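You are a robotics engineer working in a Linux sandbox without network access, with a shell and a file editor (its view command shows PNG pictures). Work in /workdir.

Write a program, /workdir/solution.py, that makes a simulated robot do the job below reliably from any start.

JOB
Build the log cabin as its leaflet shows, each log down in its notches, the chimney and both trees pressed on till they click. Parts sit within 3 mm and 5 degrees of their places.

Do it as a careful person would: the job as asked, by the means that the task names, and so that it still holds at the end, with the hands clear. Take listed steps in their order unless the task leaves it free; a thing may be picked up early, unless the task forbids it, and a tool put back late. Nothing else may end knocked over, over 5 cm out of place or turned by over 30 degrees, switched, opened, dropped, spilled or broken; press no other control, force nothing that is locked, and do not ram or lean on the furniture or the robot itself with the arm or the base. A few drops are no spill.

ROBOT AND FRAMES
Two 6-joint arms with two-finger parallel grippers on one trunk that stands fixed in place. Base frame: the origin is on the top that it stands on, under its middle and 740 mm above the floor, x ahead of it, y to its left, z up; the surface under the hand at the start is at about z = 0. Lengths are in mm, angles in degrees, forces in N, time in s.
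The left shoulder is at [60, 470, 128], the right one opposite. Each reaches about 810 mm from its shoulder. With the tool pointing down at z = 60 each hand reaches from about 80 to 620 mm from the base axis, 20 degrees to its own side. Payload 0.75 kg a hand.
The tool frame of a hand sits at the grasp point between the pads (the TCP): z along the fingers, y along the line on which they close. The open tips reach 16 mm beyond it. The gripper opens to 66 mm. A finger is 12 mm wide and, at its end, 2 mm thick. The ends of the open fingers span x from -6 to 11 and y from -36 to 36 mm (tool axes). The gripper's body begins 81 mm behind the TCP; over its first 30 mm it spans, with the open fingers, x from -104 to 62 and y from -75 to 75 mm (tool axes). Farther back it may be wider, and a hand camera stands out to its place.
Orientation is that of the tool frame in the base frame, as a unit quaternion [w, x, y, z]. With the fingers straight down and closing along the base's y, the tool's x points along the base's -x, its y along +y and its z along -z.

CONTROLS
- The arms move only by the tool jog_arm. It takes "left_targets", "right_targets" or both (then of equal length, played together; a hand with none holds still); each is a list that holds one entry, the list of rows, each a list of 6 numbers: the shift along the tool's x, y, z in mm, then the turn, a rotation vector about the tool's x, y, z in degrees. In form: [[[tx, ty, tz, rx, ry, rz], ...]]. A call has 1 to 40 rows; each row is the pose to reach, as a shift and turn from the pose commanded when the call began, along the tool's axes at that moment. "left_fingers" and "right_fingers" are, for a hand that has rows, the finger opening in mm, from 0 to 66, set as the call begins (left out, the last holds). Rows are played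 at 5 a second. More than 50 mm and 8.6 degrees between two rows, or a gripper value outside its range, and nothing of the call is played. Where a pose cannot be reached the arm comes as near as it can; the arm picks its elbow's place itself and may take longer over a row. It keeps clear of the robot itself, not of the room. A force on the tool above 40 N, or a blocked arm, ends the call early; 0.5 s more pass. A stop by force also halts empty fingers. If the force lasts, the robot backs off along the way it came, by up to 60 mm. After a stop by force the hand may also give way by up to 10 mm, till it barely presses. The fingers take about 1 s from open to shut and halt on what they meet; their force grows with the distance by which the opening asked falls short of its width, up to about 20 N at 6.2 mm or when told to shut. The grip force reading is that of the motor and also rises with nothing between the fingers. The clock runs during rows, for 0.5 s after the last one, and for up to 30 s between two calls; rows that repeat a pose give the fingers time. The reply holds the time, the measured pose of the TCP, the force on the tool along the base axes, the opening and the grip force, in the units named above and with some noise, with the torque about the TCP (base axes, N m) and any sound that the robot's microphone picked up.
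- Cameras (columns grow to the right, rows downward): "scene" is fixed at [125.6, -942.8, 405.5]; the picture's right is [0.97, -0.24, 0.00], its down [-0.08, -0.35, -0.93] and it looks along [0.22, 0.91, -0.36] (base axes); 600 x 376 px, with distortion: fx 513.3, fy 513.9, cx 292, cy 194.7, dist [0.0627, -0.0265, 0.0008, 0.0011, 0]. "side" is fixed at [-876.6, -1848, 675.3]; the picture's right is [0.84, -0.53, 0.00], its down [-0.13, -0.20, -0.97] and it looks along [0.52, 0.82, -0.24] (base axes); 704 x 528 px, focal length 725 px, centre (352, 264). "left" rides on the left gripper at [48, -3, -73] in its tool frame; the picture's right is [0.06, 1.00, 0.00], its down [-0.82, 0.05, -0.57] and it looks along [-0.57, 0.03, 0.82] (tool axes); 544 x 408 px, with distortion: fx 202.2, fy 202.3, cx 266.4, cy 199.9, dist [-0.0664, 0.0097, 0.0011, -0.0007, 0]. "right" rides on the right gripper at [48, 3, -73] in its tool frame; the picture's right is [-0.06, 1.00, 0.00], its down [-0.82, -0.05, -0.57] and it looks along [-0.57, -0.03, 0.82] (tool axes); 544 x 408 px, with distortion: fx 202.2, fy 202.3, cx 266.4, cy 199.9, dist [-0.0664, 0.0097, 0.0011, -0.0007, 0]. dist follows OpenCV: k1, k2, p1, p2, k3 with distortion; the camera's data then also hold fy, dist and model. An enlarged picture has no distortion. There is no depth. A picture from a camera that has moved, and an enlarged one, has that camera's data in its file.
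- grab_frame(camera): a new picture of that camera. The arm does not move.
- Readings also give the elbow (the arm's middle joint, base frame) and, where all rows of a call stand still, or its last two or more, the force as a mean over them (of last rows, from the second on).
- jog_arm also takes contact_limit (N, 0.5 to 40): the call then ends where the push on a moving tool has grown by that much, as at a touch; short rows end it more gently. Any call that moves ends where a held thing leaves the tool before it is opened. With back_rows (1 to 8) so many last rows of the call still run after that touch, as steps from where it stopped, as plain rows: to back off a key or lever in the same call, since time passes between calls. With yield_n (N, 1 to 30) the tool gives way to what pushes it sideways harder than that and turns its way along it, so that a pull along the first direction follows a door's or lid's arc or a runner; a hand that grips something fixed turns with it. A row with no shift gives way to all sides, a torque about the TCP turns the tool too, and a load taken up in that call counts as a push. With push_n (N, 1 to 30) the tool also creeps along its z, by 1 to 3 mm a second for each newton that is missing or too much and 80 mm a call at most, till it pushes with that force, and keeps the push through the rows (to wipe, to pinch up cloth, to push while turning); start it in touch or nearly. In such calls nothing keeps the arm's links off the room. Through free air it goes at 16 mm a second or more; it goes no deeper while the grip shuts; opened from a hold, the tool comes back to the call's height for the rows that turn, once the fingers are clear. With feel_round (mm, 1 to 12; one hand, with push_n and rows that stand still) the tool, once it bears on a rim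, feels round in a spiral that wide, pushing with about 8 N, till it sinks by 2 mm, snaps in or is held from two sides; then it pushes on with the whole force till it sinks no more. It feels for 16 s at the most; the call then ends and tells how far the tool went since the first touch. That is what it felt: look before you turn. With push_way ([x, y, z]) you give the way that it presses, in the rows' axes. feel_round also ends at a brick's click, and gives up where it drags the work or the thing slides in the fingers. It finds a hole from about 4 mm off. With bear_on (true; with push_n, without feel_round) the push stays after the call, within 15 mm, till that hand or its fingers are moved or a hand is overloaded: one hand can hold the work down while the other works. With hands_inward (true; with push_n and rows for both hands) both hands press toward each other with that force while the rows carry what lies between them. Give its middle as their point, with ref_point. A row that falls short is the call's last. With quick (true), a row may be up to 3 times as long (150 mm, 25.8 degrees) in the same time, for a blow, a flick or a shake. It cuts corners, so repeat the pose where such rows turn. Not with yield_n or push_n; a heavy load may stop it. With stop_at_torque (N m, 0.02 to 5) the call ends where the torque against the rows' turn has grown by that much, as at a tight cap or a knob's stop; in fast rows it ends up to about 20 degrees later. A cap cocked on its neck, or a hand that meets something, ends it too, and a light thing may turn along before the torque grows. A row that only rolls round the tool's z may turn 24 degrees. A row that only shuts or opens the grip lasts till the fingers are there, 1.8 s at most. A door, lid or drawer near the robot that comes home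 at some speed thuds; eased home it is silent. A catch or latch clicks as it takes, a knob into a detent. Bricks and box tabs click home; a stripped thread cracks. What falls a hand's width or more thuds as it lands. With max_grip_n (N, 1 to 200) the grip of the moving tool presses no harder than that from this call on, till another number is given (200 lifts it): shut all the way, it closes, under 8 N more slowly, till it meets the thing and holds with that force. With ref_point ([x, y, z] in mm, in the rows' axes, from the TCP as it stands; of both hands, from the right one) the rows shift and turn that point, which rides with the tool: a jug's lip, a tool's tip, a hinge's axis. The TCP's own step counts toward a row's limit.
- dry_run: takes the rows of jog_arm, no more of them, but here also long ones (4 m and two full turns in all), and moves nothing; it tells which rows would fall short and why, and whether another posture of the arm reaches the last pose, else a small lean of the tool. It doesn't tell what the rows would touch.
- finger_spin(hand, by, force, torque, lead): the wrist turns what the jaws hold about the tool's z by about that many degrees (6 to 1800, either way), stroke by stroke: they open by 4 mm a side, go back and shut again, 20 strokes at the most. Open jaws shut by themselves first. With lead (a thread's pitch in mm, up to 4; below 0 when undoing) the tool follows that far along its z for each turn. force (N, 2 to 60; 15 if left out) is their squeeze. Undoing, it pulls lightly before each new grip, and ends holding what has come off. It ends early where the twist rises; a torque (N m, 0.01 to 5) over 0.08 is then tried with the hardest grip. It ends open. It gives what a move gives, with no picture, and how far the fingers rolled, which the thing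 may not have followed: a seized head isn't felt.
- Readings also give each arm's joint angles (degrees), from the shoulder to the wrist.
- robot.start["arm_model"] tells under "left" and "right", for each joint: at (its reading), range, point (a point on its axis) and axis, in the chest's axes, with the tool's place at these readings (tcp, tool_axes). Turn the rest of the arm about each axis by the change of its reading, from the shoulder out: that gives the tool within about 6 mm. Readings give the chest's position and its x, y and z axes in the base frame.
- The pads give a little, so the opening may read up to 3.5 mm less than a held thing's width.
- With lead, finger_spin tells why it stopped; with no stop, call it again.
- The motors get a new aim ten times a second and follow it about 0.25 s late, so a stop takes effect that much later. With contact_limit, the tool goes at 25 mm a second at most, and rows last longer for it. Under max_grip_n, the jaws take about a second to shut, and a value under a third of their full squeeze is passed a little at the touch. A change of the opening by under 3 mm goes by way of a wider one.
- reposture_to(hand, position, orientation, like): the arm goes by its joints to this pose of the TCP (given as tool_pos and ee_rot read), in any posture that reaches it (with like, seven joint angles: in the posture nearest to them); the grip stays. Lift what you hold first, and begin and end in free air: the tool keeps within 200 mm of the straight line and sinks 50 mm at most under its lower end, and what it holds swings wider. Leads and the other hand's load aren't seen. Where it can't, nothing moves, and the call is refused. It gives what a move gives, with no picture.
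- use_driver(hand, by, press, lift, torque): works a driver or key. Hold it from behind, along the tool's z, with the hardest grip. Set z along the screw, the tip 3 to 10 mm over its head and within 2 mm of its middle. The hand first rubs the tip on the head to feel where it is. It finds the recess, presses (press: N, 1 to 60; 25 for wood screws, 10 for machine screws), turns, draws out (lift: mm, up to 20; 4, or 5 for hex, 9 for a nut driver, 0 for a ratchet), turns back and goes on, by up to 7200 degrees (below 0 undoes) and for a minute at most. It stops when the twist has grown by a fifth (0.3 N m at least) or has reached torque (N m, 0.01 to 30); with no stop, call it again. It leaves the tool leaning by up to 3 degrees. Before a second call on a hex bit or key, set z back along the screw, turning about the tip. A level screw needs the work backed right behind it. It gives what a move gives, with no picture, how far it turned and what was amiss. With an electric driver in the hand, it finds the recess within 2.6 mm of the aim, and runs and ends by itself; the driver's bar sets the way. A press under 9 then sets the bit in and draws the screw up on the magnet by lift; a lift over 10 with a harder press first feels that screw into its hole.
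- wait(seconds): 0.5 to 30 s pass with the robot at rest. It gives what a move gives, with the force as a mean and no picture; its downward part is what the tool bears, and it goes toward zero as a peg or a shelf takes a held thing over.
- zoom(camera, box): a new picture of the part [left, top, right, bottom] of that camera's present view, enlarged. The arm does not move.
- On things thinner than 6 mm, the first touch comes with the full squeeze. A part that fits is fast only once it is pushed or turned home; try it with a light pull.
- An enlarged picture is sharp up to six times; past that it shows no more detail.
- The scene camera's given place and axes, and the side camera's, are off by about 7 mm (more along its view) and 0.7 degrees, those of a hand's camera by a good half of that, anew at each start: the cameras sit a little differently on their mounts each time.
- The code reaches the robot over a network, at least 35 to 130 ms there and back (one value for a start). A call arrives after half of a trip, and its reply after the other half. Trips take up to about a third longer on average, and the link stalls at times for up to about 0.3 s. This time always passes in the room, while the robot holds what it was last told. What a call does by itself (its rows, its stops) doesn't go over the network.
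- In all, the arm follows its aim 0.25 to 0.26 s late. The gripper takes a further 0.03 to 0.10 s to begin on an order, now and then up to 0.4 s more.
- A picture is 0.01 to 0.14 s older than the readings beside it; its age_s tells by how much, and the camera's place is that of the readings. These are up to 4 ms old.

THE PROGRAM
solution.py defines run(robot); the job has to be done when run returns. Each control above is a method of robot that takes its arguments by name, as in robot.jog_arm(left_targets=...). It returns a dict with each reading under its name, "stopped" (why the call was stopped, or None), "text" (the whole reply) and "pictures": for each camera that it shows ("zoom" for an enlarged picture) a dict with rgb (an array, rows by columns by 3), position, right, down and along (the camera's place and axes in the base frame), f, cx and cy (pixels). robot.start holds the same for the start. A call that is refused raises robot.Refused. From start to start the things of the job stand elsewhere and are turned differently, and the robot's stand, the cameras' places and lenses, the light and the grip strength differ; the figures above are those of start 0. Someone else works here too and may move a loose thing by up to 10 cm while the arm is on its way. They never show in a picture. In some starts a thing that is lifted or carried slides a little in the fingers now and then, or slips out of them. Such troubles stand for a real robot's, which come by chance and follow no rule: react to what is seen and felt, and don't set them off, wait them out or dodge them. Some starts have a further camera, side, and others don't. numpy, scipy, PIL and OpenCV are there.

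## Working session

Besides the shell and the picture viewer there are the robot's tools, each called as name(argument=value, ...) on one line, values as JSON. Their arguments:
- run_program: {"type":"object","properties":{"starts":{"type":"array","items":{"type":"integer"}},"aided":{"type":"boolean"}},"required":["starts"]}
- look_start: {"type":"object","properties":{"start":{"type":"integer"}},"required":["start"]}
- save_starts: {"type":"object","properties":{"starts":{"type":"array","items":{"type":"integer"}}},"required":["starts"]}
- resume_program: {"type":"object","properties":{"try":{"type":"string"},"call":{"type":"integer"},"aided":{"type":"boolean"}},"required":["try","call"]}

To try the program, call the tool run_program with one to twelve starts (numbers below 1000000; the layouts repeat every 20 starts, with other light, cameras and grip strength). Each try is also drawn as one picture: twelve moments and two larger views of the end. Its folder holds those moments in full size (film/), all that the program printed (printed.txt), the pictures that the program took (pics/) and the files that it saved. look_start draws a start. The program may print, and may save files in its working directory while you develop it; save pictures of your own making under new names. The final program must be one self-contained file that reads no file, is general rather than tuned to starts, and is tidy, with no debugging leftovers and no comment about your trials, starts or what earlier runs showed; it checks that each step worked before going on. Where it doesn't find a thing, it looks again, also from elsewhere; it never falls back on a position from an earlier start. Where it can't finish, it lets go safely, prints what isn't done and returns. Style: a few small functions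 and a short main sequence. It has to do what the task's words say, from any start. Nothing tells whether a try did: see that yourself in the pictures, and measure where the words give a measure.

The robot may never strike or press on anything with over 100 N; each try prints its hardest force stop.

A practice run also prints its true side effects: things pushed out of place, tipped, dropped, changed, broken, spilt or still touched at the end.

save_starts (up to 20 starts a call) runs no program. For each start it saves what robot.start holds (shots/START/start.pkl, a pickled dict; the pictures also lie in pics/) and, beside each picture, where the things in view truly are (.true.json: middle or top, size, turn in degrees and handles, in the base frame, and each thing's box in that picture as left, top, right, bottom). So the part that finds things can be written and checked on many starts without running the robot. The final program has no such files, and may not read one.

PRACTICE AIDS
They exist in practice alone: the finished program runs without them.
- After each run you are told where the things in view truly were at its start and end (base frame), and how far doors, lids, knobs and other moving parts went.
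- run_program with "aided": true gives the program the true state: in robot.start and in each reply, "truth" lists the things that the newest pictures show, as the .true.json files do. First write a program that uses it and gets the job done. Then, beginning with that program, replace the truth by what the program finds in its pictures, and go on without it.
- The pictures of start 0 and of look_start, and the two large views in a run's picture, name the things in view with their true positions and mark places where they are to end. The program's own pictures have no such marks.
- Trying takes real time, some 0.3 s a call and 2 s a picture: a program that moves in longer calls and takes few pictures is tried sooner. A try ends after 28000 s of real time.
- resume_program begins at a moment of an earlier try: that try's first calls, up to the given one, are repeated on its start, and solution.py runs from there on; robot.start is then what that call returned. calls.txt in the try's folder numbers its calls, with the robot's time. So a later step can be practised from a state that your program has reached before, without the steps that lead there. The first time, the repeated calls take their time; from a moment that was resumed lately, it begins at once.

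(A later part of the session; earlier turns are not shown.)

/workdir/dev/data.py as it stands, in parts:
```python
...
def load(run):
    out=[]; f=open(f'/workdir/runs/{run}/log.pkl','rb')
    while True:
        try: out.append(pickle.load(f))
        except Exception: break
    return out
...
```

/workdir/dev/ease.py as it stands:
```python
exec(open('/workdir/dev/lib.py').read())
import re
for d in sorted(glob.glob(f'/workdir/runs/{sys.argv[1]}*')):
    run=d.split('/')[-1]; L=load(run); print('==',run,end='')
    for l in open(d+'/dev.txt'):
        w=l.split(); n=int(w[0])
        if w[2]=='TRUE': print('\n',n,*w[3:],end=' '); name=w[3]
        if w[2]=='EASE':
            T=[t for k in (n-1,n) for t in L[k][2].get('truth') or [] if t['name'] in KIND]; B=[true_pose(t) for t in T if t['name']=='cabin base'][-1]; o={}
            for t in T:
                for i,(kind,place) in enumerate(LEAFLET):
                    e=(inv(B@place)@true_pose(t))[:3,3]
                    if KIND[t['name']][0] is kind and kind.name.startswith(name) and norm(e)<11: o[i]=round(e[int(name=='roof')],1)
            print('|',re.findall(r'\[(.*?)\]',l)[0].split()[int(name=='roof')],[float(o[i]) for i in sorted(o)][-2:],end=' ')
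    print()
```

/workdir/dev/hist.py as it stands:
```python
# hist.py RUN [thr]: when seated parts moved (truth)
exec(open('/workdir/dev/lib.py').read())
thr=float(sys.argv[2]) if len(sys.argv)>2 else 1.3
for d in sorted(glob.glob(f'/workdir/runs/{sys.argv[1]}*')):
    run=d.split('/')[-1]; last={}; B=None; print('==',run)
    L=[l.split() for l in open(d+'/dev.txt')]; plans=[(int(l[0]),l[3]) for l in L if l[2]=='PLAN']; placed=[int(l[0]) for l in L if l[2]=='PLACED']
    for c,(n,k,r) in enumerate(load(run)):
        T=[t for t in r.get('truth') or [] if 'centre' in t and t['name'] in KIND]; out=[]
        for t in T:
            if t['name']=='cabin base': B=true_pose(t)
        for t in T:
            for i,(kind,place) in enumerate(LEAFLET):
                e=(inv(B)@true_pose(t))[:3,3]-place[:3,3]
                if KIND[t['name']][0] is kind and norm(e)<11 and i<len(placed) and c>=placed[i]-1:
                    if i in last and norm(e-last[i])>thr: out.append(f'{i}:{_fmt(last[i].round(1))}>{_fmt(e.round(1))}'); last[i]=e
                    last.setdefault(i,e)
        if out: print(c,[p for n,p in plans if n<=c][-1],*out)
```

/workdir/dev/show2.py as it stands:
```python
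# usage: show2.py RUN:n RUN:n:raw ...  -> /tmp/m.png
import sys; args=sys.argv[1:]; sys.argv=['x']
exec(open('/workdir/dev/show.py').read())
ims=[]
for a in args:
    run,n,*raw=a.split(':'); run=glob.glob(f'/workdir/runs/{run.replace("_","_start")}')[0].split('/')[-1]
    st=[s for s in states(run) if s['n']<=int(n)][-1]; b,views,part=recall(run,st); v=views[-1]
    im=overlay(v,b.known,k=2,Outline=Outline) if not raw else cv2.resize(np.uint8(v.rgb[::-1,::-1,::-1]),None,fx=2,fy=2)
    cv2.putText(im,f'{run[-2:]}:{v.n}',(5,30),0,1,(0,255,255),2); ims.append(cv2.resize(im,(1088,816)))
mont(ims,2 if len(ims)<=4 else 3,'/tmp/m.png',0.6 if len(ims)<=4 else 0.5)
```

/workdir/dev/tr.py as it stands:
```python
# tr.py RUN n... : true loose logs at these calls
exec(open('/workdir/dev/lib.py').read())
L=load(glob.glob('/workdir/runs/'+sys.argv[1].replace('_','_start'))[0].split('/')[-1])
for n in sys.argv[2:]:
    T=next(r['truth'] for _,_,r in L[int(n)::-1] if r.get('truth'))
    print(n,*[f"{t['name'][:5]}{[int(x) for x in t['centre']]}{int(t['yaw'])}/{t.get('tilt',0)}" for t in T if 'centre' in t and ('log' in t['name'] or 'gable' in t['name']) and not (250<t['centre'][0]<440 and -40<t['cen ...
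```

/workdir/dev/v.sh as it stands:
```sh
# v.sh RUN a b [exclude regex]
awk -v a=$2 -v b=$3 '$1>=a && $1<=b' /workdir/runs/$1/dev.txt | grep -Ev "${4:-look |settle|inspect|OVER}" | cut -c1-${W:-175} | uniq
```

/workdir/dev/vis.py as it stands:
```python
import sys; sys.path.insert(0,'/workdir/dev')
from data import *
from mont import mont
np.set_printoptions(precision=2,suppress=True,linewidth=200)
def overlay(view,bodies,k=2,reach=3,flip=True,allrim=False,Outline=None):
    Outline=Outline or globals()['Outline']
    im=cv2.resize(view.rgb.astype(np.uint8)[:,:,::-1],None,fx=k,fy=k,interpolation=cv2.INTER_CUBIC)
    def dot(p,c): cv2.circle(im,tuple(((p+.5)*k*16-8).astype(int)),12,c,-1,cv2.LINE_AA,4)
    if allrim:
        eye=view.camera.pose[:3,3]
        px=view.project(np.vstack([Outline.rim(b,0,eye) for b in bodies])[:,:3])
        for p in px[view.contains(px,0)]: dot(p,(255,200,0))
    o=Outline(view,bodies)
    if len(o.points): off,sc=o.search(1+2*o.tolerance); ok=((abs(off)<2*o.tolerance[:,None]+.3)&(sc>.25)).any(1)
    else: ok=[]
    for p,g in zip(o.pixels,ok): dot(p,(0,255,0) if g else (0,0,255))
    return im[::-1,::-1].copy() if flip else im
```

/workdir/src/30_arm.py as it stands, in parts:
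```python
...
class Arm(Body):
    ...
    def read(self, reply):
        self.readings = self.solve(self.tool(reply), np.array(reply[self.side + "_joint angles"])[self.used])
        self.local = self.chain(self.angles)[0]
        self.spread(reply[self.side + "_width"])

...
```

run_program(starts=[62,63,65,66,67,68], aided=true)

```text
start 62: the program ran to its end; ended at 1562 s after 1069 calls; force stops 0; side effects: none; picture: runs/031_start62/film.png
truly, at the start (base frame, mm): cabin base middle [304.0, 33.0, 15.0], turned -88.0 degrees; long log middle [216.0, 276.0, 21.0], turned -94.0 degrees; long log middle [269.0, 272.0, 21.0], turned -94.0 degrees; short log middle [228.0, 456.0, 21.0], turned -94.0 degrees; short log middle [281.0, 452.0, 21.0], turned -94.0 degrees; long log middle [322.0, 269.0, 21.0], turned -94.0 degrees; long log middle [374.0, 265.0, 21.0], turned -94.0 degrees; short log middle [334.0, 448.0, 21.0], turned -94.0 degrees; short log middle [387.0, 444.0, 21.0], turned -94.0 degrees; long log middle [427.0, 261.0, 21.0], turned -94.0 degrees; long log middle [480.0, 257.0, 21.0], turned -94.0 degrees; gable middle [448.0, 440.0, 37.0], turned -94.0 degrees; gable middle [488.0, -213.0, 37.0], turned -91.0 degrees; ridge pole middle [484.0, -383.0, 16.0], turned -91.0 degrees; cabin door panel middle [349.0, -190.0, 35.0], turned -91.0 degrees; cabin roof middle [360.0, -375.0, 46.0], turned -91.0 degrees
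truly, at the end (base frame, mm): cabin base middle [304.0, 33.0, 15.0], turned -88.0 degrees; long log middle [286.0, 33.0, 77.0], turned 93.0 degrees; long log middle [287.0, 34.0, 30.0], turned -88.0 degrees; short log middle [328.0, -24.0, 65.0], turned -177.0 degrees; short log middle [320.0, 95.0, 65.0], turned 3.0 degrees; long log middle [288.0, 34.0, 53.0], turned -86.0 degrees; long log middle [361.0, 37.0, 77.0], turned -87.0 degrees; short log middle [328.0, -24.0, 42.0], turned -178.0 degrees; short log middle [322.0, 95.0, 42.0], turned -178.0 degrees; long log middle [362.0, 38.0, 53.0], turned -86.0 degrees; long log middle [362.0, 36.0, 30.0], turned -88.0 degrees; gable middle [321.0, 95.0, 105.0], turned -178.0 degrees; gable middle [326.0, -25.0, 105.0], turned -177.0 degrees; ridge pole middle [324.0, 35.0, 126.0], turned -88.0 degrees; cabin door panel middle [265.0, 32.0, 44.0], turned -87.0 degrees; cabin roof middle [324.0, 34.0, 127.0], turned -88.0 degrees
The step with a short log is taken up again: FORCED DROP short log at [407. 330.  99.] width 0.1
The step with a short log is taken up again: FORCED DROP short log at [328. 389. 130.] width 0.1
The step with a long log is taken up again: FORCED DROP long log at [277. 116. 135.] width 0.3
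The step with a long log is taken up again: the long log did not go down
The step with a long log is taken up again: the long log did not go down
The step with a long log is taken up again: the long log did not go down
The step with a long log is taken up again: the long log did not go down
The step with a gable is taken up again: FORCED DROP gable at [450. 387. 148.] width 0.1
The step with a roof is taken up again: FORCED DROP roof at [ 415. -239.  243.] width 0.1
The cabin is built.

start 63: the program ran to its end; ended at 1773 s after 1023 calls; force stops 0; side effects: none; picture: runs/031_start63/film.png
truly, at the start (base frame, mm): cabin base middle [336.0, 36.0, 15.0], turned -84.0 degrees; long log middle [230.0, 302.0, 21.0], turned -88.0 degrees; long log middle [283.0, 304.0, 21.0], turned -88.0 degrees; short log middle [225.0, 482.0, 21.0], turned -88.0 degrees; short log middle [278.0, 484.0, 21.0], turned -88.0 degrees; long log middle [336.0, 305.0, 21.0], turned -88.0 degrees; long log middle [389.0, 307.0, 21.0], turned -88.0 degrees; short log middle [331.0, 485.0, 21.0], turned -88.0 degrees; short log middle [384.0, 487.0, 21.0], turned -88.0 degrees; long log middle [442.0, 308.0, 21.0], turned -88.0 degrees; long log middle [495.0, 310.0, 21.0], turned -88.0 degrees; gable middle [445.0, 489.0, 37.0], turned -88.0 degrees; gable middle [476.0, -180.0, 37.0], turned -91.0 degrees; ridge pole middle [474.0, -350.0, 16.0], turned -91.0 degrees; cabin door panel middle [337.0, -159.0, 35.0], turned -91.0 degrees; cabin roof middle [349.0, -344.0, 46.0], turned -91.0 degrees
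truly, at the end (base frame, mm): cabin base middle [336.0, 36.0, 15.0], turned -84.0 degrees; long log middle [319.0, 34.0, 54.0], turned -84.0 degrees; long log middle [319.0, 35.0, 30.0], turned -84.0 degrees; short log middle [145.0, 559.0, 11.0], turned -134.0 degrees; short log middle [362.0, -22.0, 42.0], turned 6.0 degrees; long log middle [336.0, 305.0, 21.0], turned -89.0 degrees; long log middle [387.0, 308.0, 21.0], turned -88.0 degrees; short log middle [350.0, 98.0, 66.0], turned -174.0 degrees; short log middle [350.0, 98.0, 42.0], turned -175.0 degrees; long log middle [394.0, 42.0, 54.0], turned 95.0 degrees; long log middle [393.0, 42.0, 30.0], turned -84.0 degrees; gable middle [444.0, 489.0, 37.0], turned -88.0 degrees; gable middle [476.0, -180.0, 37.0], turned -91.0 degrees; ridge pole middle [474.0, -350.0, 16.0], turned -91.0 degrees; cabin door panel middle [337.0, -159.0, 35.0], turned -91.0 degrees; cabin roof middle [349.0, -344.0, 46.0], turned -91.0 degrees
The step with a short log is taken up again: FORCED DROP short log at [433. 336. 122.] width 0.1
The step with a short log is taken up again: FORCED DROP short log at [437. 312. 116.] width 0.1
The step with a short log is taken up again: the short log is not where it was
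The step with a short log is taken up again: FORCED DROP short log at [334. 396.  96.] width 0.2
The step with a short log is taken up again: no hand could take the short log as it lay
The step with a short log is taken up again: no hand could take the short log as it lay
The step with a short log is taken up again: no short log is to be seen
The step with a short log is taken up again: no short log is to be seen
The step with a short log is taken up again: no short log is to be seen
The step with a short log is taken up again: no short log is to be seen
The step with a short log is taken up again: no short log is to be seen
The step with a short log is taken up again: no short log is to be seen
The step with a short log is taken up again: no short log is to be seen
The step with a short log is taken up again: no short log is to be seen
The step with a short log is taken up again: no short log is to be seen
Not done: short log, long log, long log, gable, gable, ridge pole, door, roof, chimney, tree, tree

start 65: the program ran to its end; ended at 1642 s after 988 calls; force stops 3, the hardest at 40 N; side effects: none; picture: runs/031_start65/film.png
truly, at the start (base frame, mm): cabin base middle [360.0, 42.0, 15.0], turned -90.0 degrees; long log middle [217.0, 286.0, 21.0], turned -92.0 degrees; long log middle [270.0, 284.0, 21.0], turned -92.0 degrees; short log middle [223.0, 466.0, 21.0], turned -92.0 degrees; short log middle [276.0, 464.0, 21.0], turned -92.0 degrees; long log middle [323.0, 283.0, 21.0], turned -92.0 degrees; long log middle [376.0, 281.0, 21.0], turned -92.0 degrees; short log middle [329.0, 463.0, 21.0], turned -92.0 degrees; short log middle [382.0, 461.0, 21.0], turned -92.0 degrees; long log middle [429.0, 279.0, 21.0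], turned -92.0 degrees; long log middle [482.0, 278.0, 21.0], turned -92.0 degrees; gable middle [443.0, 459.0, 37.0], turned -92.0 degrees; gable middle [447.0, -170.0, 37.0], turned -85.0 degrees; ridge pole middle [461.0, -340.0, 16.0], turned -85.0 degrees; cabin door panel middle [305.0, -162.0, 35.0], turned -85.0 degrees; cabin roof middle [336.0, -345.0, 46.0], turned -85.0 degrees
truly, at the end (base frame, mm): cabin base middle [361.0, 42.0, 15.0], turned -90.0 degrees; long log middle [345.0, 42.0, 77.0], turned -90.0 degrees; long log middle [344.0, 42.0, 54.0], turned -90.0 degrees; short log middle [382.0, -18.0, 66.0], turned 180.0 degrees; short log middle [382.0, 102.0, 66.0], turned 1.0 degrees; long log middle [343.0, 42.0, 30.0], turned -89.0 degrees; long log middle [420.0, 41.0, 77.0], turned -90.0 degrees; short log middle [382.0, -18.0, 42.0], turned -179.0 degrees; short log middle [380.0, 102.0, 42.0], turned -179.0 degrees; long log middle [419.0, 42.0, 54.0], turned -89.0 degrees; long log middle [418.0, 42.0, 30.0], turned -90.0 degrees; gable middle [285.0, 40.0, 46.0], turned 91.0 degrees; gable middle [237.0, 36.0, 19.0], turned -88.0 degrees; ridge pole middle [461.0, -340.0, 16.0], turned -85.0 degrees; cabin door panel middle [305.0, -162.0, 35.0], turned -85.0 degrees; cabin roof middle [336.0, -345.0, 46.0], turned -85.0 degrees
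The step with a short log is taken up again: FORCED DROP short log at [432. 328. 122.] width 0.0
The step with a short log is taken up again: FORCED DROP short log at [377. -21.  89.] width 0.0
The step with a long log is taken up again: FORCED DROP long log at [292. 247. 101.] width 0.0
The step with a short log is taken up again: FORCED DROP short log at [321. 431.  92.] width 0.0
The step with a short log is taken up again: FORCED DROP short log at [224. 449.  86.] width 0.2
The step with a short log is taken up again: the short log did not go down
The step with a short log is taken up again: the short log did not go down
The step with a long log is taken up again: FORCED DROP long log at [404. 229. 123.] width 0.0
The step with a gable is taken up again: FORCED DROP gable at [389. 102. 147.] width 17.0
The step with a gable is taken up again: the gable is not where it was
The step with a gable is taken up again: stopped in row 8 (left hand): the force on the tool passed its limit at 40 N (the readings are from after the stop); the commanded pose is now the measured one
The step with a gable is taken up again: stopped in row 8 (left hand): the force on the tool passed its limit at 40 N (the readings are from after the stop); the commanded pose is now the measured one
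The step with a gable is taken up again: stopped in row 7 (left hand): the force on the tool passed its limit at 40 N (the readings are from after the stop); the commanded pose is now the measured one
The step with a gable is taken up again: stopped in row 20 (left hand): the held thing left the tool; the commanded pose is now the measured one
Not done: gable, gable, ridge pole, door, roof, chimney, tree, tree

start 66: the program ran to its end; ended at 1408 s after 927 calls; force stops 0; side effects: none; picture: runs/031_start66/film.png
truly, at the start (base frame, mm): cabin base middle [372.0, 37.0, 15.0], turned -92.0 degrees; long log middle [215.0, 279.0, 21.0], turned -85.0 degrees; long log middle [267.0, 284.0, 21.0], turned -85.0 degrees; short log middle [199.0, 459.0, 21.0], turned -85.0 degrees; short log middle [252.0, 463.0, 21.0], turned -85.0 degrees; long log middle [320.0, 289.0, 21.0], turned -85.0 degrees; long log middle [373.0, 293.0, 21.0], turned -85.0 degrees; short log middle [304.0, 468.0, 21.0], turned -85.0 degrees; short log middle [357.0, 473.0, 21.0], turned -85.0 degrees; long log middle [426.0, 298.0, 21.0], turned -85.0 degrees; long log middle [479.0, 303.0, 21.0], turned -85.0 degrees; gable middle [418.0, 478.0, 37.0], turned -85.0 degrees; gable middle [455.0, -174.0, 37.0], turned -89.0 degrees; ridge pole middle [458.0, -344.0, 16.0], turned -89.0 degrees; cabin door panel middle [315.0, -156.0, 35.0], turned -89.0 degrees; cabin roof middle [332.0, -341.0, 46.0], turned -89.0 degrees
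truly, at the end (base frame, mm): cabin base middle [372.0, 37.0, 15.0], turned -92.0 degrees; long log middle [356.0, 38.0, 77.0], turned -92.0 degrees; long log middle [355.0, 37.0, 53.0], turned -92.0 degrees; short log middle [391.0, -24.0, 65.0], turned -2.0 degrees; short log middle [395.0, 97.0, 65.0], turned 178.0 degrees; long log middle [355.0, 37.0, 30.0], turned -92.0 degrees; long log middle [430.0, 35.0, 77.0], turned 88.0 degrees; short log middle [391.0, -23.0, 42.0], turned 178.0 degrees; short log middle [396.0, 96.0, 42.0], turned -2.0 degrees; long log middle [430.0, 34.0, 53.0], turned -92.0 degrees; long log middle [430.0, 36.0, 30.0], turned -92.0 degrees; gable middle [395.0, 98.0, 105.0], turned 178.0 degrees; gable middle [390.0, -22.0, 105.0], turned 178.0 degrees; ridge pole middle [393.0, 38.0, 126.0], turned -92.0 degrees; cabin door panel middle [334.0, 38.0, 44.0], turned 88.0 degrees; cabin roof middle [392.0, 36.0, 127.0], turned -92.0 degrees
The step with a long log is taken up again: FORCED DROP long log at [434.  29.  69.] width 0.3
The step with a short log is taken up again: FORCED DROP short log at [402.  93.  78.] width 0.0
The step with a long log is taken up again: FORCED DROP long log at [442. 141. 123.] width 0.0
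The step with a long log is taken up again: the long log did not go down
The step with a long log is taken up again: FORCED DROP long log at [359.  31.  90.] width 0.0
The step with a short log is taken up again: FORCED DROP short log at [337. 375. 140.] width 0.1
The step with a gable is taken up again: FORCED DROP gable at [ 434. -113.  161.] width 0.1
The cabin is built.

start 67: the program ran to its end; ended at 1854 s after 1037 calls; force stops 0; side effects: none; picture: runs/031_start67/film.png
truly, at the start (base frame, mm): cabin base middle [341.0, 40.0, 15.0], turned -96.0 degrees; long log middle [218.0, 299.0, 21.0], turned -94.0 degrees; long log middle [271.0, 296.0, 21.0], turned -94.0 degrees; short log middle [230.0, 479.0, 21.0], turned -94.0 degrees; short log middle [283.0, 476.0, 21.0], turned -94.0 degrees; long log middle [324.0, 293.0, 21.0], turned -94.0 degrees; long log middle [377.0, 289.0, 21.0], turned -94.0 degrees; short log middle [336.0, 472.0, 21.0], turned -94.0 degrees; short log middle [389.0, 469.0, 21.0], turned -94.0 degrees; long log middle [430.0, 286.0, 21.0], turned -94.0 degrees; long log middle [483.0, 282.0, 21.0], turned -94.0 degrees; gable middle [449.0, 465.0, 37.0], turned -94.0 degrees; gable middle [454.0, -190.0, 37.0], turned -88.0 degrees; ridge pole middle [460.0, -359.0, 16.0], turned -88.0 degrees; cabin door panel middle [313.0, -175.0, 35.0], turned -88.0 degrees; cabin roof middle [335.0, -359.0, 46.0], turned -88.0 degrees
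truly, at the end (base frame, mm): cabin base middle [341.0, 40.0, 15.0], turned -96.0 degrees; long log middle [398.0, 34.0, 77.0], turned -95.0 degrees; long log middle [324.0, 40.0, 53.0], turned -95.0 degrees; short log middle [355.0, -23.0, 65.0], turned -5.0 degrees; short log middle [367.0, 96.0, 65.0], turned -5.0 degrees; long log middle [324.0, 41.0, 77.0], turned 85.0 degrees; long log middle [398.0, 33.0, 53.0], turned 84.0 degrees; short log middle [355.0, -22.0, 42.0], turned -5.0 degrees; short log middle [367.0, 97.0, 42.0], turned -5.0 degrees; long log middle [399.0, 34.0, 30.0], turned -96.0 degrees; long log middle [325.0, 42.0, 30.0], turned -96.0 degrees; gable middle [366.0, 98.0, 105.0], turned 175.0 degrees; gable middle [355.0, -21.0, 105.0], turned 175.0 degrees; ridge pole middle [361.0, 38.0, 126.0], turned -96.0 degrees; cabin door panel middle [303.0, 44.0, 44.0], turned 84.0 degrees; cabin roof middle [361.0, 39.0, 127.0], turned -96.0 degrees
The step with a long log is taken up again: FORCED DROP long log at [470. 184.  77.] width 0.0
The step with a long log is taken up again: FORCED DROP long log at [203.  75. 107.] width 0.0
The step with a short log is taken up again: FORCED DROP short log at [383. 470.  87.] width 0.0
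The step with a short log is taken up again: FORCED DROP short log at [428. 235. 113.] width 0.0
The step with a long log is taken up again: the long log is not where it was
The step with a long log is taken up again: FORCED DROP long log at [442. 224.  99.] width 0.0
The step with a long log is taken up again: FORCED DROP long log at [344. 110. 106.] width 0.0
The step with a short log is taken up again: FORCED DROP short log at [403. 262. 102.] width 0.0
The step with a short log is taken up again: FORCED DROP short log at [358. -15. 108.] width 0.1
The step with a long log is taken up again: no hand could take the long log as it lay
The step with a long log is taken up again: FORCED DROP long log at [274.  68. 161.] width 0.0
The step with a gable is taken up again: FORCED DROP gable at [355. -25. 140.] width 17.1
The step with a ridge pole is taken up again: FORCED DROP ridge pole at [397. -10. 169.] width 0.1
The step with a ridge pole is taken up again: the ridge pole is not where it was
The cabin is built.

start 68: the program ran to its end; ended at 2894 s after 1477 calls; force stops 0; side effects: none; picture: runs/031_start68/film.png
truly, at the start (base frame, mm): cabin base middle [354.0, 39.0, 15.0], turned -95.0 degrees; long log middle [212.0, 287.0, 21.0], turned -90.0 degrees; long log middle [265.0, 287.0, 21.0], turned -90.0 degrees; short log middle [213.0, 467.0, 21.0], turned -90.0 degrees; short log middle [266.0, 467.0, 21.0], turned -90.0 degrees; long log middle [318.0, 286.0, 21.0], turned -90.0 degrees; long log middle [371.0, 286.0, 21.0], turned -90.0 degrees; short log middle [319.0, 466.0, 21.0], turned -90.0 degrees; short log middle [372.0, 466.0, 21.0], turned -90.0 degrees; long log middle [424.0, 286.0, 21.0], turned -90.0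 degrees; long log middle [477.0, 286.0, 21.0], turned -90.0 degrees; gable middle [433.0, 466.0, 37.0], turned -90.0 degrees; gable middle [474.0, -193.0, 37.0], turned -90.0 degrees; ridge pole middle [475.0, -363.0, 16.0], turned -90.0 degrees; cabin door panel middle [334.0, -174.0, 35.0], turned -90.0 degrees; cabin roof middle [350.0, -359.0, 46.0], turned -90.0 degrees
truly, at the end (base frame, mm): cabin base middle [354.0, 39.0, 15.0], turned -95.0 degrees; long log middle [337.0, 40.0, 77.0], turned 85.0 degrees; long log middle [336.0, 39.0, 53.0], turned -95.0 degrees; short log middle [369.0, -23.0, 65.0], turned 175.0 degrees; short log middle [380.0, 97.0, 65.0], turned -5.0 degrees; long log middle [336.0, 41.0, 30.0], turned -95.0 degrees; long log middle [412.0, 34.0, 77.0], turned 85.0 degrees; short log middle [369.0, -24.0, 42.0], turned -5.0 degrees; short log middle [380.0, 96.0, 42.0], turned -5.0 degrees; long log middle [411.0, 33.0, 53.0], turned -95.0 degrees; long log middle [411.0, 33.0, 30.0], turned -95.0 degrees; gable middle [380.0, 97.0, 105.0], turned -5.0 degrees; gable middle [369.0, -22.0, 105.0], turned 175.0 degrees; ridge pole middle [592.0, -254.0, 7.0], turned -58.0 degrees; cabin door panel middle [334.0, -174.0, 35.0], turned -90.0 degrees; cabin roof middle [350.0, -359.0, 46.0], turned -90.0 degrees
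The step with a long log is taken up again: FORCED DROP long log at [322. 281.  72.] width 0.0
The step with a short log is taken up again: FORCED DROP short log at [383.  98.  90.] width 0.0
The step with a short log is taken up again: FORCED DROP short log at [328. 450.  96.] width 0.0
The step with a long log is taken up again: FORCED DROP long log at [417.  44.  91.] width 0.0
The step with a long log is taken up again: FORCED DROP long log at [340.  51.  91.] width 0.1
The step with a short log is taken up again: FORCED DROP short log at [377. 345. 137.] width 0.0
The step with a gable is taken up again: FORCED DROP gable at [443. 217. 153.] width 0.0
The step with a gable is taken up again: FORCED DROP gable at [396. -53. 165.] width 0.0
The step with a ridge pole is taken up again: FORCED DROP ridge pole at [ 494. -277.  125.] width 0.0
The step with a ridge pole is taken up again: no ridge pole is to be seen
The step with a ridge pole is taken up again: no ridge pole is to be seen
The step with a ridge pole is taken up again: no ridge pole is to be seen
The step with a ridge pole is taken up again: no ridge pole is to be seen
The step with a ridge pole is taken up again: no ridge pole is to be seen
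The step with a ridge pole is taken up again: no ridge pole is to be seen
The step with a ridge pole is taken up again: no ridge pole is to be seen
The step with a ridge pole is taken up again: no ridge pole is to be seen
Not done: ridge pole, door, roof, chimney, tree, tree
```

```bash
cd /workdir; export OMP_NUM_THREADS=1; X='look |settle|inspect|OVER|travel|guess|pale|BIAS|rough'; grep -n "FORCED DROP long" runs/031_start62/dev.txt | cut -c1-20;  n=$(grep "FORCED DROP long" runs/031_start62/dev.txt | awk '{print $1}'); W=130 bash dev/v.sh 031_start62 $n $((n+330)) "$X" | awk '!/DOWN/ || (++c%2)'; python3 dev/hist.py 031_start62 1.4 | cut -c1-200 | head -30
```

```text
497: 392  570 INTERR
 392  570 INTERRUPTED FORCED DROP long log at [277. 116. 135.] width 0.3
 401  596 EXAMINE 3 348.47 133.59 21.00
 401  596 FOUND long log 0.94 [332 139 66.5] 107.67 [-.56 .82 .10]
 401  596 PLAN long log 32.93 left hold [4.24 -8.57 8.27] 37.00 z [-.47 -.46 -.75] [-.72 -.12 -.68] [32 25 95 41 76 -70] [28 19 12
 411  629 GRIPPED 21.00 23.00 [.73 -.25 .75 -.18 .16 -.16]
 427  653 DOWN [.67 -.49 4.54 1.02 .45 -.24] False
 457  685 DOWN [.05 -.63 4.35 .63 .64 .11] False
 469  698 INTERRUPTED the long log did not go down
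 487  717 DOWN [.70 1.42 3.67 .77 .68 .38] False
 513  744 DOWN [-.03 .67 4.87 .40 1.34 .79] False
 530  764 INTERRUPTED the long log did not go down
 545  780 DOWN [.09 1.35 4.65 .69 1.17 .34] False
 575  812 DOWN [.05 .23 4.36 .50 .48 .33] False
 596  838 INTERRUPTED the long log did not go down
 614  886 EXAMINE 3 233.01 272.51 21.00
 614  886 FOUND long log 0.99 [233 271 20.9] 85.54 [.01 .99 .16]
 614  886 PLAN long log 59.93 left hold [2.16 -9.38 9.06] 31.00 z [-.58 -.12 -.81] [.71 -.15 -.68] [31 14 121 25 75 -73] [79 21 10
 623  908 GRIPPED 22.10 23.00 [-.19 -1.22 -.18 -.00 -.18 -.11]
 639  931 DOWN [.72 1.41 6.05 .54 -.52 -.15] False
 677  977 DOWN [1.23 .06 6.21 .63 -.44 -.25] False
 689  990 INTERRUPTED the long log did not go down
 705 1008 DOWN [-.11 1.11 2.27 .50 -.48 -.13] False
 709 1012 PLACED long log [-.25 1.67 .79 .55 -.71 -.03]
 709 1012 TRUE short log 3.39 1.79 left
 716 1022   EASE 0 5.24 [3.27 .53 -.33 .27 .20 .76]
 720 1025   EASE 20.12 5.19 [1.32 .19 -.41 .29 .18 .59]
== 031_start62
425 long 6:[.60 -.90 .60]>[-.40 -.90 -.40]
428 long 5:[1.3 -1.6 .50]>[-.70 -1.5 .50]
443 long 6:[-.40 -.90 -.40]>[-1.3 .20 .60]
458 long 5:[-.70 -1.5 .50]>[-1.6 -.50 .50] 8:[-1 -.40 -.30]>[-2 .60 -.30]
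468 long 6:[-1.3 .20 .60]>[-1.3 1.2 -.40]
469 long 7:[-.30 -.10 .60]>[-2.3 -.00 .60]
488 long 6:[-1.3 1.2 -.40]>[-2.3 1.2 .60]
503 long 2:[-.40 -.90 .30]>[-1.3 .20 .30]
543 long 8:[-2 .60 -.30]>[-3 .60 .70]
546 long 5:[-1.6 -.50 .50]>[-3.6 -.40 .50] 4:[-1 -.40 .50]>[-2 .60 .50]
563 long 6:[-2.3 1.2 .60]>[-3.3 1.2 -.40]
565 long 7:[-2.3 -.00 .60]>[-3.2 1 .60] 8:[-3 .60 .70]>[-2.9 1.6 -.30]
566 long 6:[-3.3 1.2 -.40]>[-3.3 2.2 .60]
573 long 5:[-3.6 -.40 .50]>[-2.6 .60 .50]
593 long 6:[-3.3 2.2 .60]>[-2.3 2.2 -.40]
596 long 6:[-2.3 2.2 -.40]>[-2.2 3.2 .60]
637 long 7:[-3.2 1 .60]>[-2.2 2 .60] 8:[-2.9 1.6 -.30]>[-2.9 2.6 .70] 4:[-2 .60 .50]>[-.90 1.6 .50]
653 long 3:[-.30 -.10 .30]>[-1.2 1 .30]
675 long 5:[-2.6 .60 .50]>[-1.6 1.5 .50]
677 long 6:[-2.2 3.2 .60]>[-1.2 3.2 -.40]
678 long 8:[-2.9 2.6 .70]>[-1.9 2.6 -.30]
689 long 7:[-2.2 2 .60]>[-1.2 3 .60] 2:[-1.3 .20 .30]>[-.30 1.1 .30]
703 long 6:[-1.2 3.2 -.40]>[-.30 2.1 .60]
717 long 9:[1.5 2.4 -.30]>[2.4 .40 .70] 6:[-.30 2.1 .60]>[-.40 -.90 .60] 5:[-1.6 1.5 .50]>[.40 1.5 .50]
721 long 6:[-.40 -.90 .60]>[.60 -2.9 .60] 8:[-1.9 2.6 -.30]>[-2 .60 -.30] 2:[-.30 1.1 .30]>[-.40 -.90 .30] 4:[-.90 1.6 .50]>[-1 -.40 .50]
722 long 9:[2.4 .40 .70]>[2.4 -.60 -.30]
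734 long 7:[-1.2 3 .60]>[-.30 -.10 .60] 5:[.40 1.5 .50]>[.40 -.50 .50] 8:[-2 .60 -.30]>[-2 -1.4 -.30]
738 long 9:[2.4 -.60 -.30]>[1.3 -2.6 -.30] 7:[-.30 -.10 .60]>[-.40 -3.1 .60] 5:[.40 -.50 .50]>[-.70 -1.5 .50] 3:[-1.2 1 .30]>[-1.3 -1 .30]
742 long 9:[1.3 -2.6 -.30]>[.30 -3.5 -.30] 8:[-2 -1.4 -.30]>[-1.1 -3.4 -.30] 4:[-1 -.40 .50]>[-1.1 -2.4 .50]
```

```bash
cd /workdir && export OMP_NUM_THREADS=1; X='look |settle|inspect|OVER|travel|guess|pale|BIAS|rough|GRIPPED|DOWN'; W=130 bash dev/v.sh 031_start62 709 900 "$X"; python3 - <<'E'
exec(open('/workdir/dev/lib.py').read())
L=load('031_start62')
for n in (412,420,427,457,575,625,632,639,677,705,709):
    T=next(r['truth'] for _,_,r in L[n::-1] if r.get('truth'))
    print(n,[(t['centre'],t['yaw'],t.get('tilt')) for t in T if t['name']=='long log' and t['centre'][0]<330 and (t['centre'][2]>62 or t['centre'][1]>200)], L[n-1][2].get('left_force') or L[n-2][2].get('left_force'))
E
python3 dev/show2.py 031_62:426 031_62:427 031_62:638 031_62:639
```

```text
 709 1012 PLACED long log [-.25 1.67 .79 .55 -.71 -.03]
 709 1012 TRUE short log 3.39 1.79 left
 716 1022   EASE 0 5.24 [3.27 .53 -.33 .27 .20 .76]
 720 1025   EASE 20.12 5.19 [1.32 .19 -.41 .29 .18 .59]
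 724 1028   EASE 22.77 5.84 [-.59 -.26 -.46 .30 .17 .70]
 725 1031 TRUE short log 2.03 3.33 right
 733 1047   EASE 0 5.31 [3 1.41 1.32 .96 .39 -.53]
 737 1049   EASE 19.72 4.59 [2.99 .06 1.41 .95 .41 -.20]
 741 1052   EASE 25.69 5.32 [2.08 .16 1.52 .94 .43 .31]
 744 1055 CONFIRM short log 0.49 98 0.92 [-3.2 -.94 -.95 .41 -1.35 -.42]
 745 1055   EASE 29.84 9.44 [-3.37 -.51 .77 1.31 -.54 .46]
 746 1058 TRUE short log 3.37 0.69 right
 751 1064 CONFIRM short log 0.45 63 0.79 False
 752 1064   EASE 0 4.03 [-4.35 -.53 .53 1.64 -.07 -.21]
 756 1067   EASE 21.66 4.96 [-4.78 -.73 .54 1.65 -.06 -.37]
 760 1070   EASE 31.22 5.53 [-4.45 -.63 .53 1.67 -.07 -.50]
 761 1073 PLAN gable 0.65 left hold [3.25 .00 23.4] 33.00 z [.01 .00 -1] [.00 .00 -1] [5 15 107 -.00 58 -89] [55 22 82 .00 76 57]
 774 1100 SOUND heard: thud
 775 1101 INTERRUPTED FORCED DROP gable at [450. 387. 148.] width 0.1
 783 1119 EXAMINE 3 418.61 385.60 25.61
 783 1119 FOUND gable 0.97 [421 385 20.1] -79.12 [-.00 1 -.04]
 783 1119 PLAN gable 32.74 left hold [-11 10.9 15.5] 66 z [.07 -.14 -.99] [.16 -.70 -.70] [8 8 121 10 46 -78] [69 1 102 11 32 65]
 795 1146 PLAN gable 15.57 right hold [-34.7 .00 19] 33.00 z [-.78 .46 -.42] [.77 .03 -.64] [46 33 68 63 98 22] [82 49 49 -51 77 -
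 813 1184 CONFIRM gable 0.63 416 0.65 False
 824 1194 PLACED gable [-.29 .97 .76 -.14 -.21 .38]
 824 1194 TRUE short log 3.62 0.50 right
 827 1206 CONFIRM short log 0.00 106 0.62 False
 831 1209   EASE 0 6.18 [-2.29 2.32 .14 1.45 .13 .20]
 835 1212   EASE 21.44 6.40 [-1.91 2.61 .12 1.44 .13 .11]
 839 1215   EASE 25.27 5.47 [-1.99 2.81 .11 1.42 .13 .04]
 843 1218   EASE 29.24 6.16 [-1.59 3.11 .09 1.41 .14 .02]
 844 1221 PLAN gable 0.80 right hold [2.16 .00 24.5] 33.00 z [.00 .17 -.99] [.17 .01 -.98] [28 32 80 9 64 -65] [62 31 67 -9 77 61]
 871 1257 PLACED gable [1.48 .05 .08 -.36 .14 .62]
 871 1257 TRUE gable 1.48 1.61 right
 877 1265   EASE 0 4.76 [1.81 .07 .06 -.34 .03 .55]
 881 1268   EASE 16.54 4.93 [1.48 .01 -.02 -.35 -.01 .47]
 885 1271   EASE 19.49 5.59 [.08 .15 -.08 -.31 -.03 .31]
 886 1274 PLAN ridge pole 3.97 right hold [-1 .00 12.7] 28.00 z [.01 .34 -.94] [-.01 .34 -.94] [3 24 99 24 58 -99] [59 33 60 12 70
412 [([328.0, 137.0, 89.0], -73.0, 120)] [-1.7, 2.7, 4.3]
420 [([287.0, 34.0, 86.0], -88.0, 155)] None
427 [([286.0, 34.0, 81.0], -88.0, 155)] [-0.3, -1.4, 7.8]
457 [([285.0, 36.0, 81.0], -88.0, 155)] [-0.7, 2.0, 6.2]
575 [([287.0, 35.0, 81.0], -88.0, 155)] [-0.4, -1.5, 7.9]
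625 [([286.0, 224.0, 136.0], 94.0, 132)] [0.9, -0.4, -9.2]
632 [([287.0, 30.0, 90.0], 92.0, 177)] [-1.8, 12.2, 0.5]
639 [([288.0, 31.0, 83.0], 92.0, 177)] [-1.9, -1.7, 9.6]
677 [([286.0, 30.0, 83.0], 93.0, 177)] [0.0, -1.9, 8.6]
705 [([288.0, 30.0, 79.0], 93.0, 171)] [0.4, -1.1, 6.2]
709 [([289.0, 31.0, 77.0], 93.0, 180)] [1.1, -0.9, -8.1]
```

View /tmp/m.png

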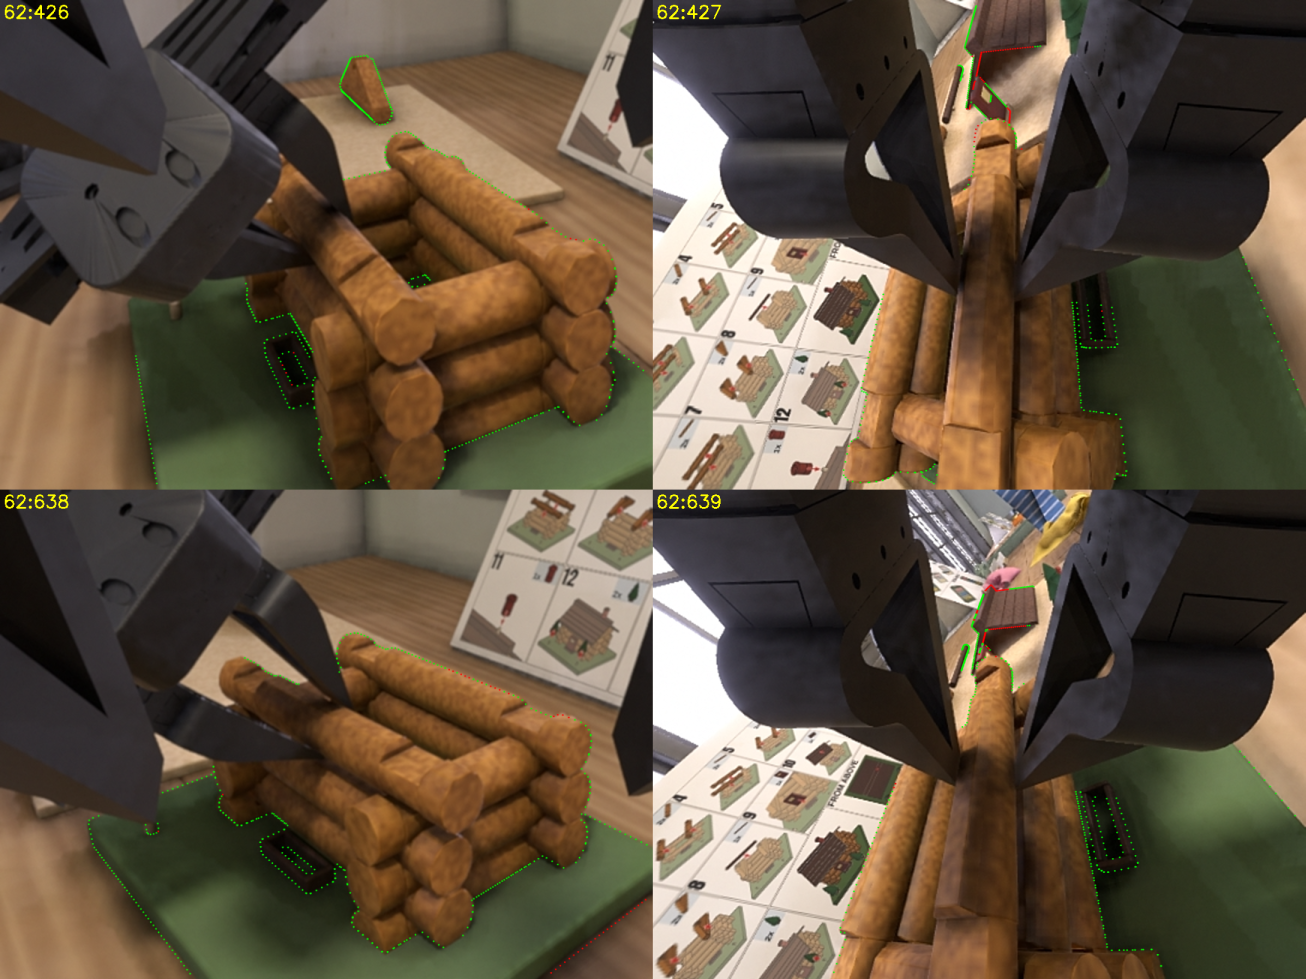

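```bash
cd /workdir && export OMP_NUM_THREADS=1; for r in 025 026 027 030 031; do python3 dev/ease.py $r | awk '/^==/{r=$2;next}{print r,$0}' | cut -c1-190; done
```

```text
027_start14  94 long log 1.67 1.05 right | .54 [1.1] 
027_start14  134 long log 2.22 1.02 right | .64 [1.1, -0.2] | -.21 [0.1, -0.2] 
027_start14  337 long log 1.74 0.73 left | -1.07 [-2.0, 0.8] | -.13 [-0.9, 0.8] 
027_start14  348 long log 1.52 0.23 right | 1.47 [-0.9, 0.8] | 1.23 [-0.9, 0.8] | .48 [-0.9, -0.2] 
027_start14  504 long log 1.41 1.39 right | .38 [0.7, 0.1] 
027_start14  553 long log 1.58 inf left 
027_start14  553 long log 1.52 1.39 right | .57 [0.1, 0.7] 
027_start14  624 gable 1.50 6.03 left | .77 [1.2, 1.9] | -.58 [1.2, -0.2] 
027_start14  666 ridge pole 1.88 1.46 left | -1.62 [-1.5] | -1.34 [-1.5] | -.26 [-0.5] 
027_start14  748 gable 1.34 inf left 
027_start14  780 roof 1.83 3.15 left | 1.74 [2.1] | 1.79 [2.1] | .48 [1.0] 
027_start19  170 short log 1.44 0.21 left | -1.93 [-1.0] | -.57 [0.0] 
027_start19  311 long log 1.91 0.25 left | -2.7 [0.0, 0.0] | -2.53 [0.0, 0.0] | -1.11 [1.0, 2.0] | -1.17 [2.0, 3.0] 
027_start19  389 long log 2.12 0.57 right | 2.86 [0.0, 1.0] | 1.68 [-1.0, 1.0] | -.02 [-3.0, -1.0] 
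027_start19  533 short log 1.58 inf left 
027_start19  648 gable 1.42 0.53 left | -1.62 [-1.0] | -1.26 [-1.0] | -.10 [1.0] 
031_start62  709 short log 3.39 1.79 left | 3.27 [2.1, 2.9] | 1.32 [-0.9, 2.9] | -.59 [-2.9, 2.9] 
031_start62  725 short log 2.03 3.33 right | 3 [-2.9, 2.9] | 2.99 [-2.9, -0.1] | 2.08 [-2.9, -3.1] | -3.37 [-2.9, -4.1] 
031_start62  746 short log 3.37 0.69 right | -4.35 [-2.9, -4.1] | -4.78 [-2.9, -1.1] | -4.45 [-1.8, 3.0] 
031_start62  824 short log 3.62 0.50 right | -2.29 [-1.8, 3.0] | -1.91 [-1.8, 3.0] | -1.99 [-1.8, 3.0] | -1.59 [-1.8, 4.0] 
031_start62  871 gable 1.48 1.61 right | 1.81 [-0.8, 0.9] | 1.48 [-0.8, 0.9] | .08 [-0.8, -0.1] 
031_start66  391 short log 1.61 3.27 left | 1.2 [1.9, 1.1] | 1.2 [1.9, 1.1] | .33 [0.9, 1.1] 
031_start67  311 short log 1.30 1.46 left | .51 [0.9, 0.4] 
031_start68  480 short log 1.39 0.23 right | -1.51 [0.8, -0.6] | -.71 [0.8, 0.3] | -.25 [0.8, 0.3] 
```

```bash
cd /workdir && export OMP_NUM_THREADS=1; X='look |settle|inspect|OVER|travel|guess|pale|BIAS|rough'; n=$(grep "FORCED DROP" runs/031_start63/dev.txt | tail -1 | awk '{print $1}'); W=130 bash dev/v.sh 031_start63 $n $((n+120)) "$X"; python3 dev/tr.py 031_63 $n $(grep -E "SHOVE|no hand" runs/031_start63/dev.txt | awk '{print $1, $1+2}') | sed 's/gable.*//'; echo; n=$(grep "FORCED DROP gable" runs/031_start65/dev.txt | tail -1 | awk '{print $1}'); W=150 bash dev/v.sh 031_start65 $n 1000 "$X|STOP"
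```

```text
 323  565 INTERRUPTED FORCED DROP short log at [334. 396.  96.] width 0.2
 327  575 EXAMINE 3 584.29 578.38 20.30
 331  582 EXAMINE 3 594.82 584.73 21.00
 353  615 EXAMINE 3 155.18 550.02 21.00
 355  619 EXAMINE 3 360.16 -302.04 21.00
 357  622 EXAMINE 3 154.49 554.04 21.00
 359  625 EXAMINE 3 166.65 543.07 21.00
 375  652 EXAMINE 3 187.55 579.36 21.00
 375  652 EXAMINE 3 609.57 490.24 21.00
 375  652 EXAMINE 3 605.60 531.45 21.00
 377  656 EXAMINE 3 157.72 558.20 21.00
 377  656 EXAMINE 3 646.45 463.34 20.30
 377  656 SHOVE short log left [429 398 31.4] [428 338 31.4] [-.42 .00 -.91]
 382  699 INTERRUPTED no hand could take the short log as it lay
 392  718 EXAMINE 3 417.30 268.43 21.00
 392  718 FOUND short log 0.95 [418 268 20] 91.76 [-.01 .85 -.53]
 396  728 EXAMINE 3 590.97 580.89 21.00
 414  755 EXAMINE 3 165.47 556.90 19.67
 424  770 EXAMINE 3 154.92 555.45 21.00
 424  770 EXAMINE 3 615.02 543.10 21.00
 442  798 EXAMINE 3 182.42 576.61 21.00
323 short[146, 558, 11]-134/90 long [336, 305, 21]-89/0 long [388, 307, 21]-88/0 short[411, 328, 20]-89/61 
377 short[145, 559, 11]-134/81 long [336, 305, 21]-89/0 long [388, 307, 21]-88/0 short[411, 328, 20]-89/61 
379 short[145, 559, 11]-134/81 long [336, 305, 21]-89/0 long [388, 307, 21]-88/0 short[411, 328, 20]-89/61 
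382 short[145, 559, 11]-134/81 long [336, 305, 21]-89/0 long [387, 307, 21]-87/0 short[411, 274, 20]-87/61 
384 short[145, 559, 11]-134/81 long [336, 305, 21]-89/0 long [387, 307, 21]-87/0 short[411, 274, 20]-87/61 
444 short[145, 559, 11]-134/81 long [336, 305, 21]-89/0 long [387, 307, 21]-87/0 short[411, 274, 20]-87/61 
446 short[145, 559, 11]-134/81 long [336, 305, 21]-89/0 long [387, 307, 21]-87/0 short[411, 274, 20]-87/61 
449 short[145, 559, 11]-134/81 long [336, 305, 21]-89/0 long [387, 307, 21]-87/0 short[416, 222, 20]-87/61 
451 short[145, 559, 11]-134/81 long [336, 305, 21]-89/0 long [387, 307, 21]-87/0 short[416, 222, 20]-87/61 

 630  915 INTERRUPTED FORCED DROP gable at [389. 102. 147.] width 17.0
 632  916 CONFIRM gable 0.03 488 0.31 False
 633  916 INTERRUPTED the gable is not where it was
 638  926 EXAMINE 3 328.66 -292.86 25.61
 644  937 EXAMINE 3 456.76 61.70 25.61
 654  956 EXAMINE 3 387.46 16.90 25.61
 660  967 EXAMINE 3 440.92 20.98 25.61
 673  990 EXAMINE 3 356.52 39.90 20.00
 675  995 EXAMINE 3 386.95 171.77 25.61
 681 1005 EXAMINE 3 368.95 94.54 25.61
 693 1033 EXAMINE 3 378.20 75.40 25.61
 699 1046 EXAMINE 3 459.07 81.56 25.61
 717 1078 EXAMINE 3 376.64 12.39 25.61
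 723 1093 EXAMINE 3 329.19 24.36 25.61
 726 1100 EXAMINE 3 493.43 157.87 25.61
 730 1107 EXAMINE 3 393.28 271.70 20.00
 732 1110 EXAMINE 3 408.56 171.59 25.61
 738 1121 EXAMINE 3 362.83 68.88 25.61
 738 1121 EXAMINE 3 358.03 157.86 25.61
 750 1147 EXAMINE 3 377.45 80.31 25.61
 756 1158 EXAMINE 3 460.88 88.21 25.61
 766 1178 EXAMINE 3 383.92 11.40 25.61
 766 1178 PLAN gable 0.87 right hold [-2.16 .00 24.5] 33.00 z [-.00 .17 -.99] [.00 .17 -.98] [34 28 86 10 61 -64] [65 39 64 4 68 -26]
 774 1192 GRIPPED 16.80 19.00 [.25 -.91 .51 -.03 -.21 -.24]
 781 1208 PLAN gable 0.90 left hold [2.16 .00 24.5] 33.00 z [-.01 -.15 -.99] [.17 -.00 -.98] [61 26 87 5 60 -32] [52 24 78 -8 71 54]
 791 1228 GRIPPED 16.80 19.00 [.29 -.37 .28 .18 .12 .24]
 800 1244 INTERRUPTED stopped in row 8 (left hand): the force on the tool passed its limit at 40 N (the readings are from after the stop); the command
 814 1271 EXAMINE 3 353.79 27.98 25.61
 820 1281 EXAMINE 3 360.09 62.46 25.61
 822 1287 EXAMINE 3 406.68 171.24 25.61
 828 1297 EXAMINE 3 357.20 57.72 25.61
 828 1297 EXAMINE 3 362.62 153.40 20.00
 836 1313 EXAMINE 3 487.61 213.23 25.61
 844 1326 EXAMINE 3 363.57 71.97 25.61
 846 1332 EXAMINE 3 374.70 188.07 25.61
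 846 1332 EXAMINE 3 364.17 171.46 20.00
 850 1338 EXAMINE 3 399.23 271.34 25.61
 858 1351 INTERRUPTED stopped in row 8 (left hand): the force on the tool passed its limit at 40 N (the readings are from after the stop); the command
 868 1368 EXAMINE 3 405.09 177.25 25.61
 874 1378 EXAMINE 3 359.37 68.14 25.61
 882 1394 EXAMINE 3 424.15 232.07 25.61
 890 1407 EXAMINE 3 363.33 58.40 25.61
 892 1414 EXAMINE 3 412.19 162.89 25.61
 898 1424 EXAMINE 3 363.46 71.08 25.61
 911 1449 INTERRUPTED stopped in row 7 (left hand): the force on the tool passed its limit at 40 N (the readings are from after the stop); the command
 926 1486 EXAMINE 3 284.38 48.55 25.61
 926 1486 FOUND gable 0.93 [286 36.4 31.6] 89.71 [-.00 .02 1]
 933 1505 EXAMINE 3 379.59 118.94 25.61
 939 1518 EXAMINE 3 450.37 106.82 25.61
 939 1518 FOUND gable 0.82 [392 97.5 95.8] 179.02 [-.00 .95 .31]
 939 1518 PLAN gable 36.18 left hold [17.4 9.93 15.5] 66 z [.17 .30 -.94] [-.16 -.70 -.70] [56 32 68 -18 90 -125] [57 9 92 41 51 35]
 948 1539 GRIPPED 54.00 55.00 [.03 -.46 .62 .11 .20 -.16]
 950 1546 INTERRUPTED stopped in row 20 (left hand): the held thing left the tool; the commanded pose is now the measured one
 952 1551 BELIED gable [287 36.8 29.9]
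 958 1568 EXAMINE 3 248.13 103.28 20.00
 958 1568 FOUND gable 0.87 [252 34.6 26.5] -88.71 [.07 .91 -.40]
 958 1568 FOUND gable 0.89 [237 129 23.5] 138.41 [-.20 .93 .30]
 958 1568 PLAN gable 33.49 left hold [18.1 8.5 15.5] 66 z [.56 -.11 -.82] [-.33 -.67 -.67] [79 8 130 -54 41 -103] [53 14 86 48 63 29]
 967 1593 GRIPPED 54.30 54.00 [-.11 .69 1.52 -.34 .32 .01]
 971 1606 PLAN gable 5.11 right hold [24.8 .00 23.4] 33.00 z [.02 .71 -.70] [.00 -.00 -1] [66 -2 107 29 35 45] [65 40 62 -.00 78 -25]
 979 1619 GRIPPED 17.00 19.00 [.43 -.19 .32 -.00 -.05 .29]
```

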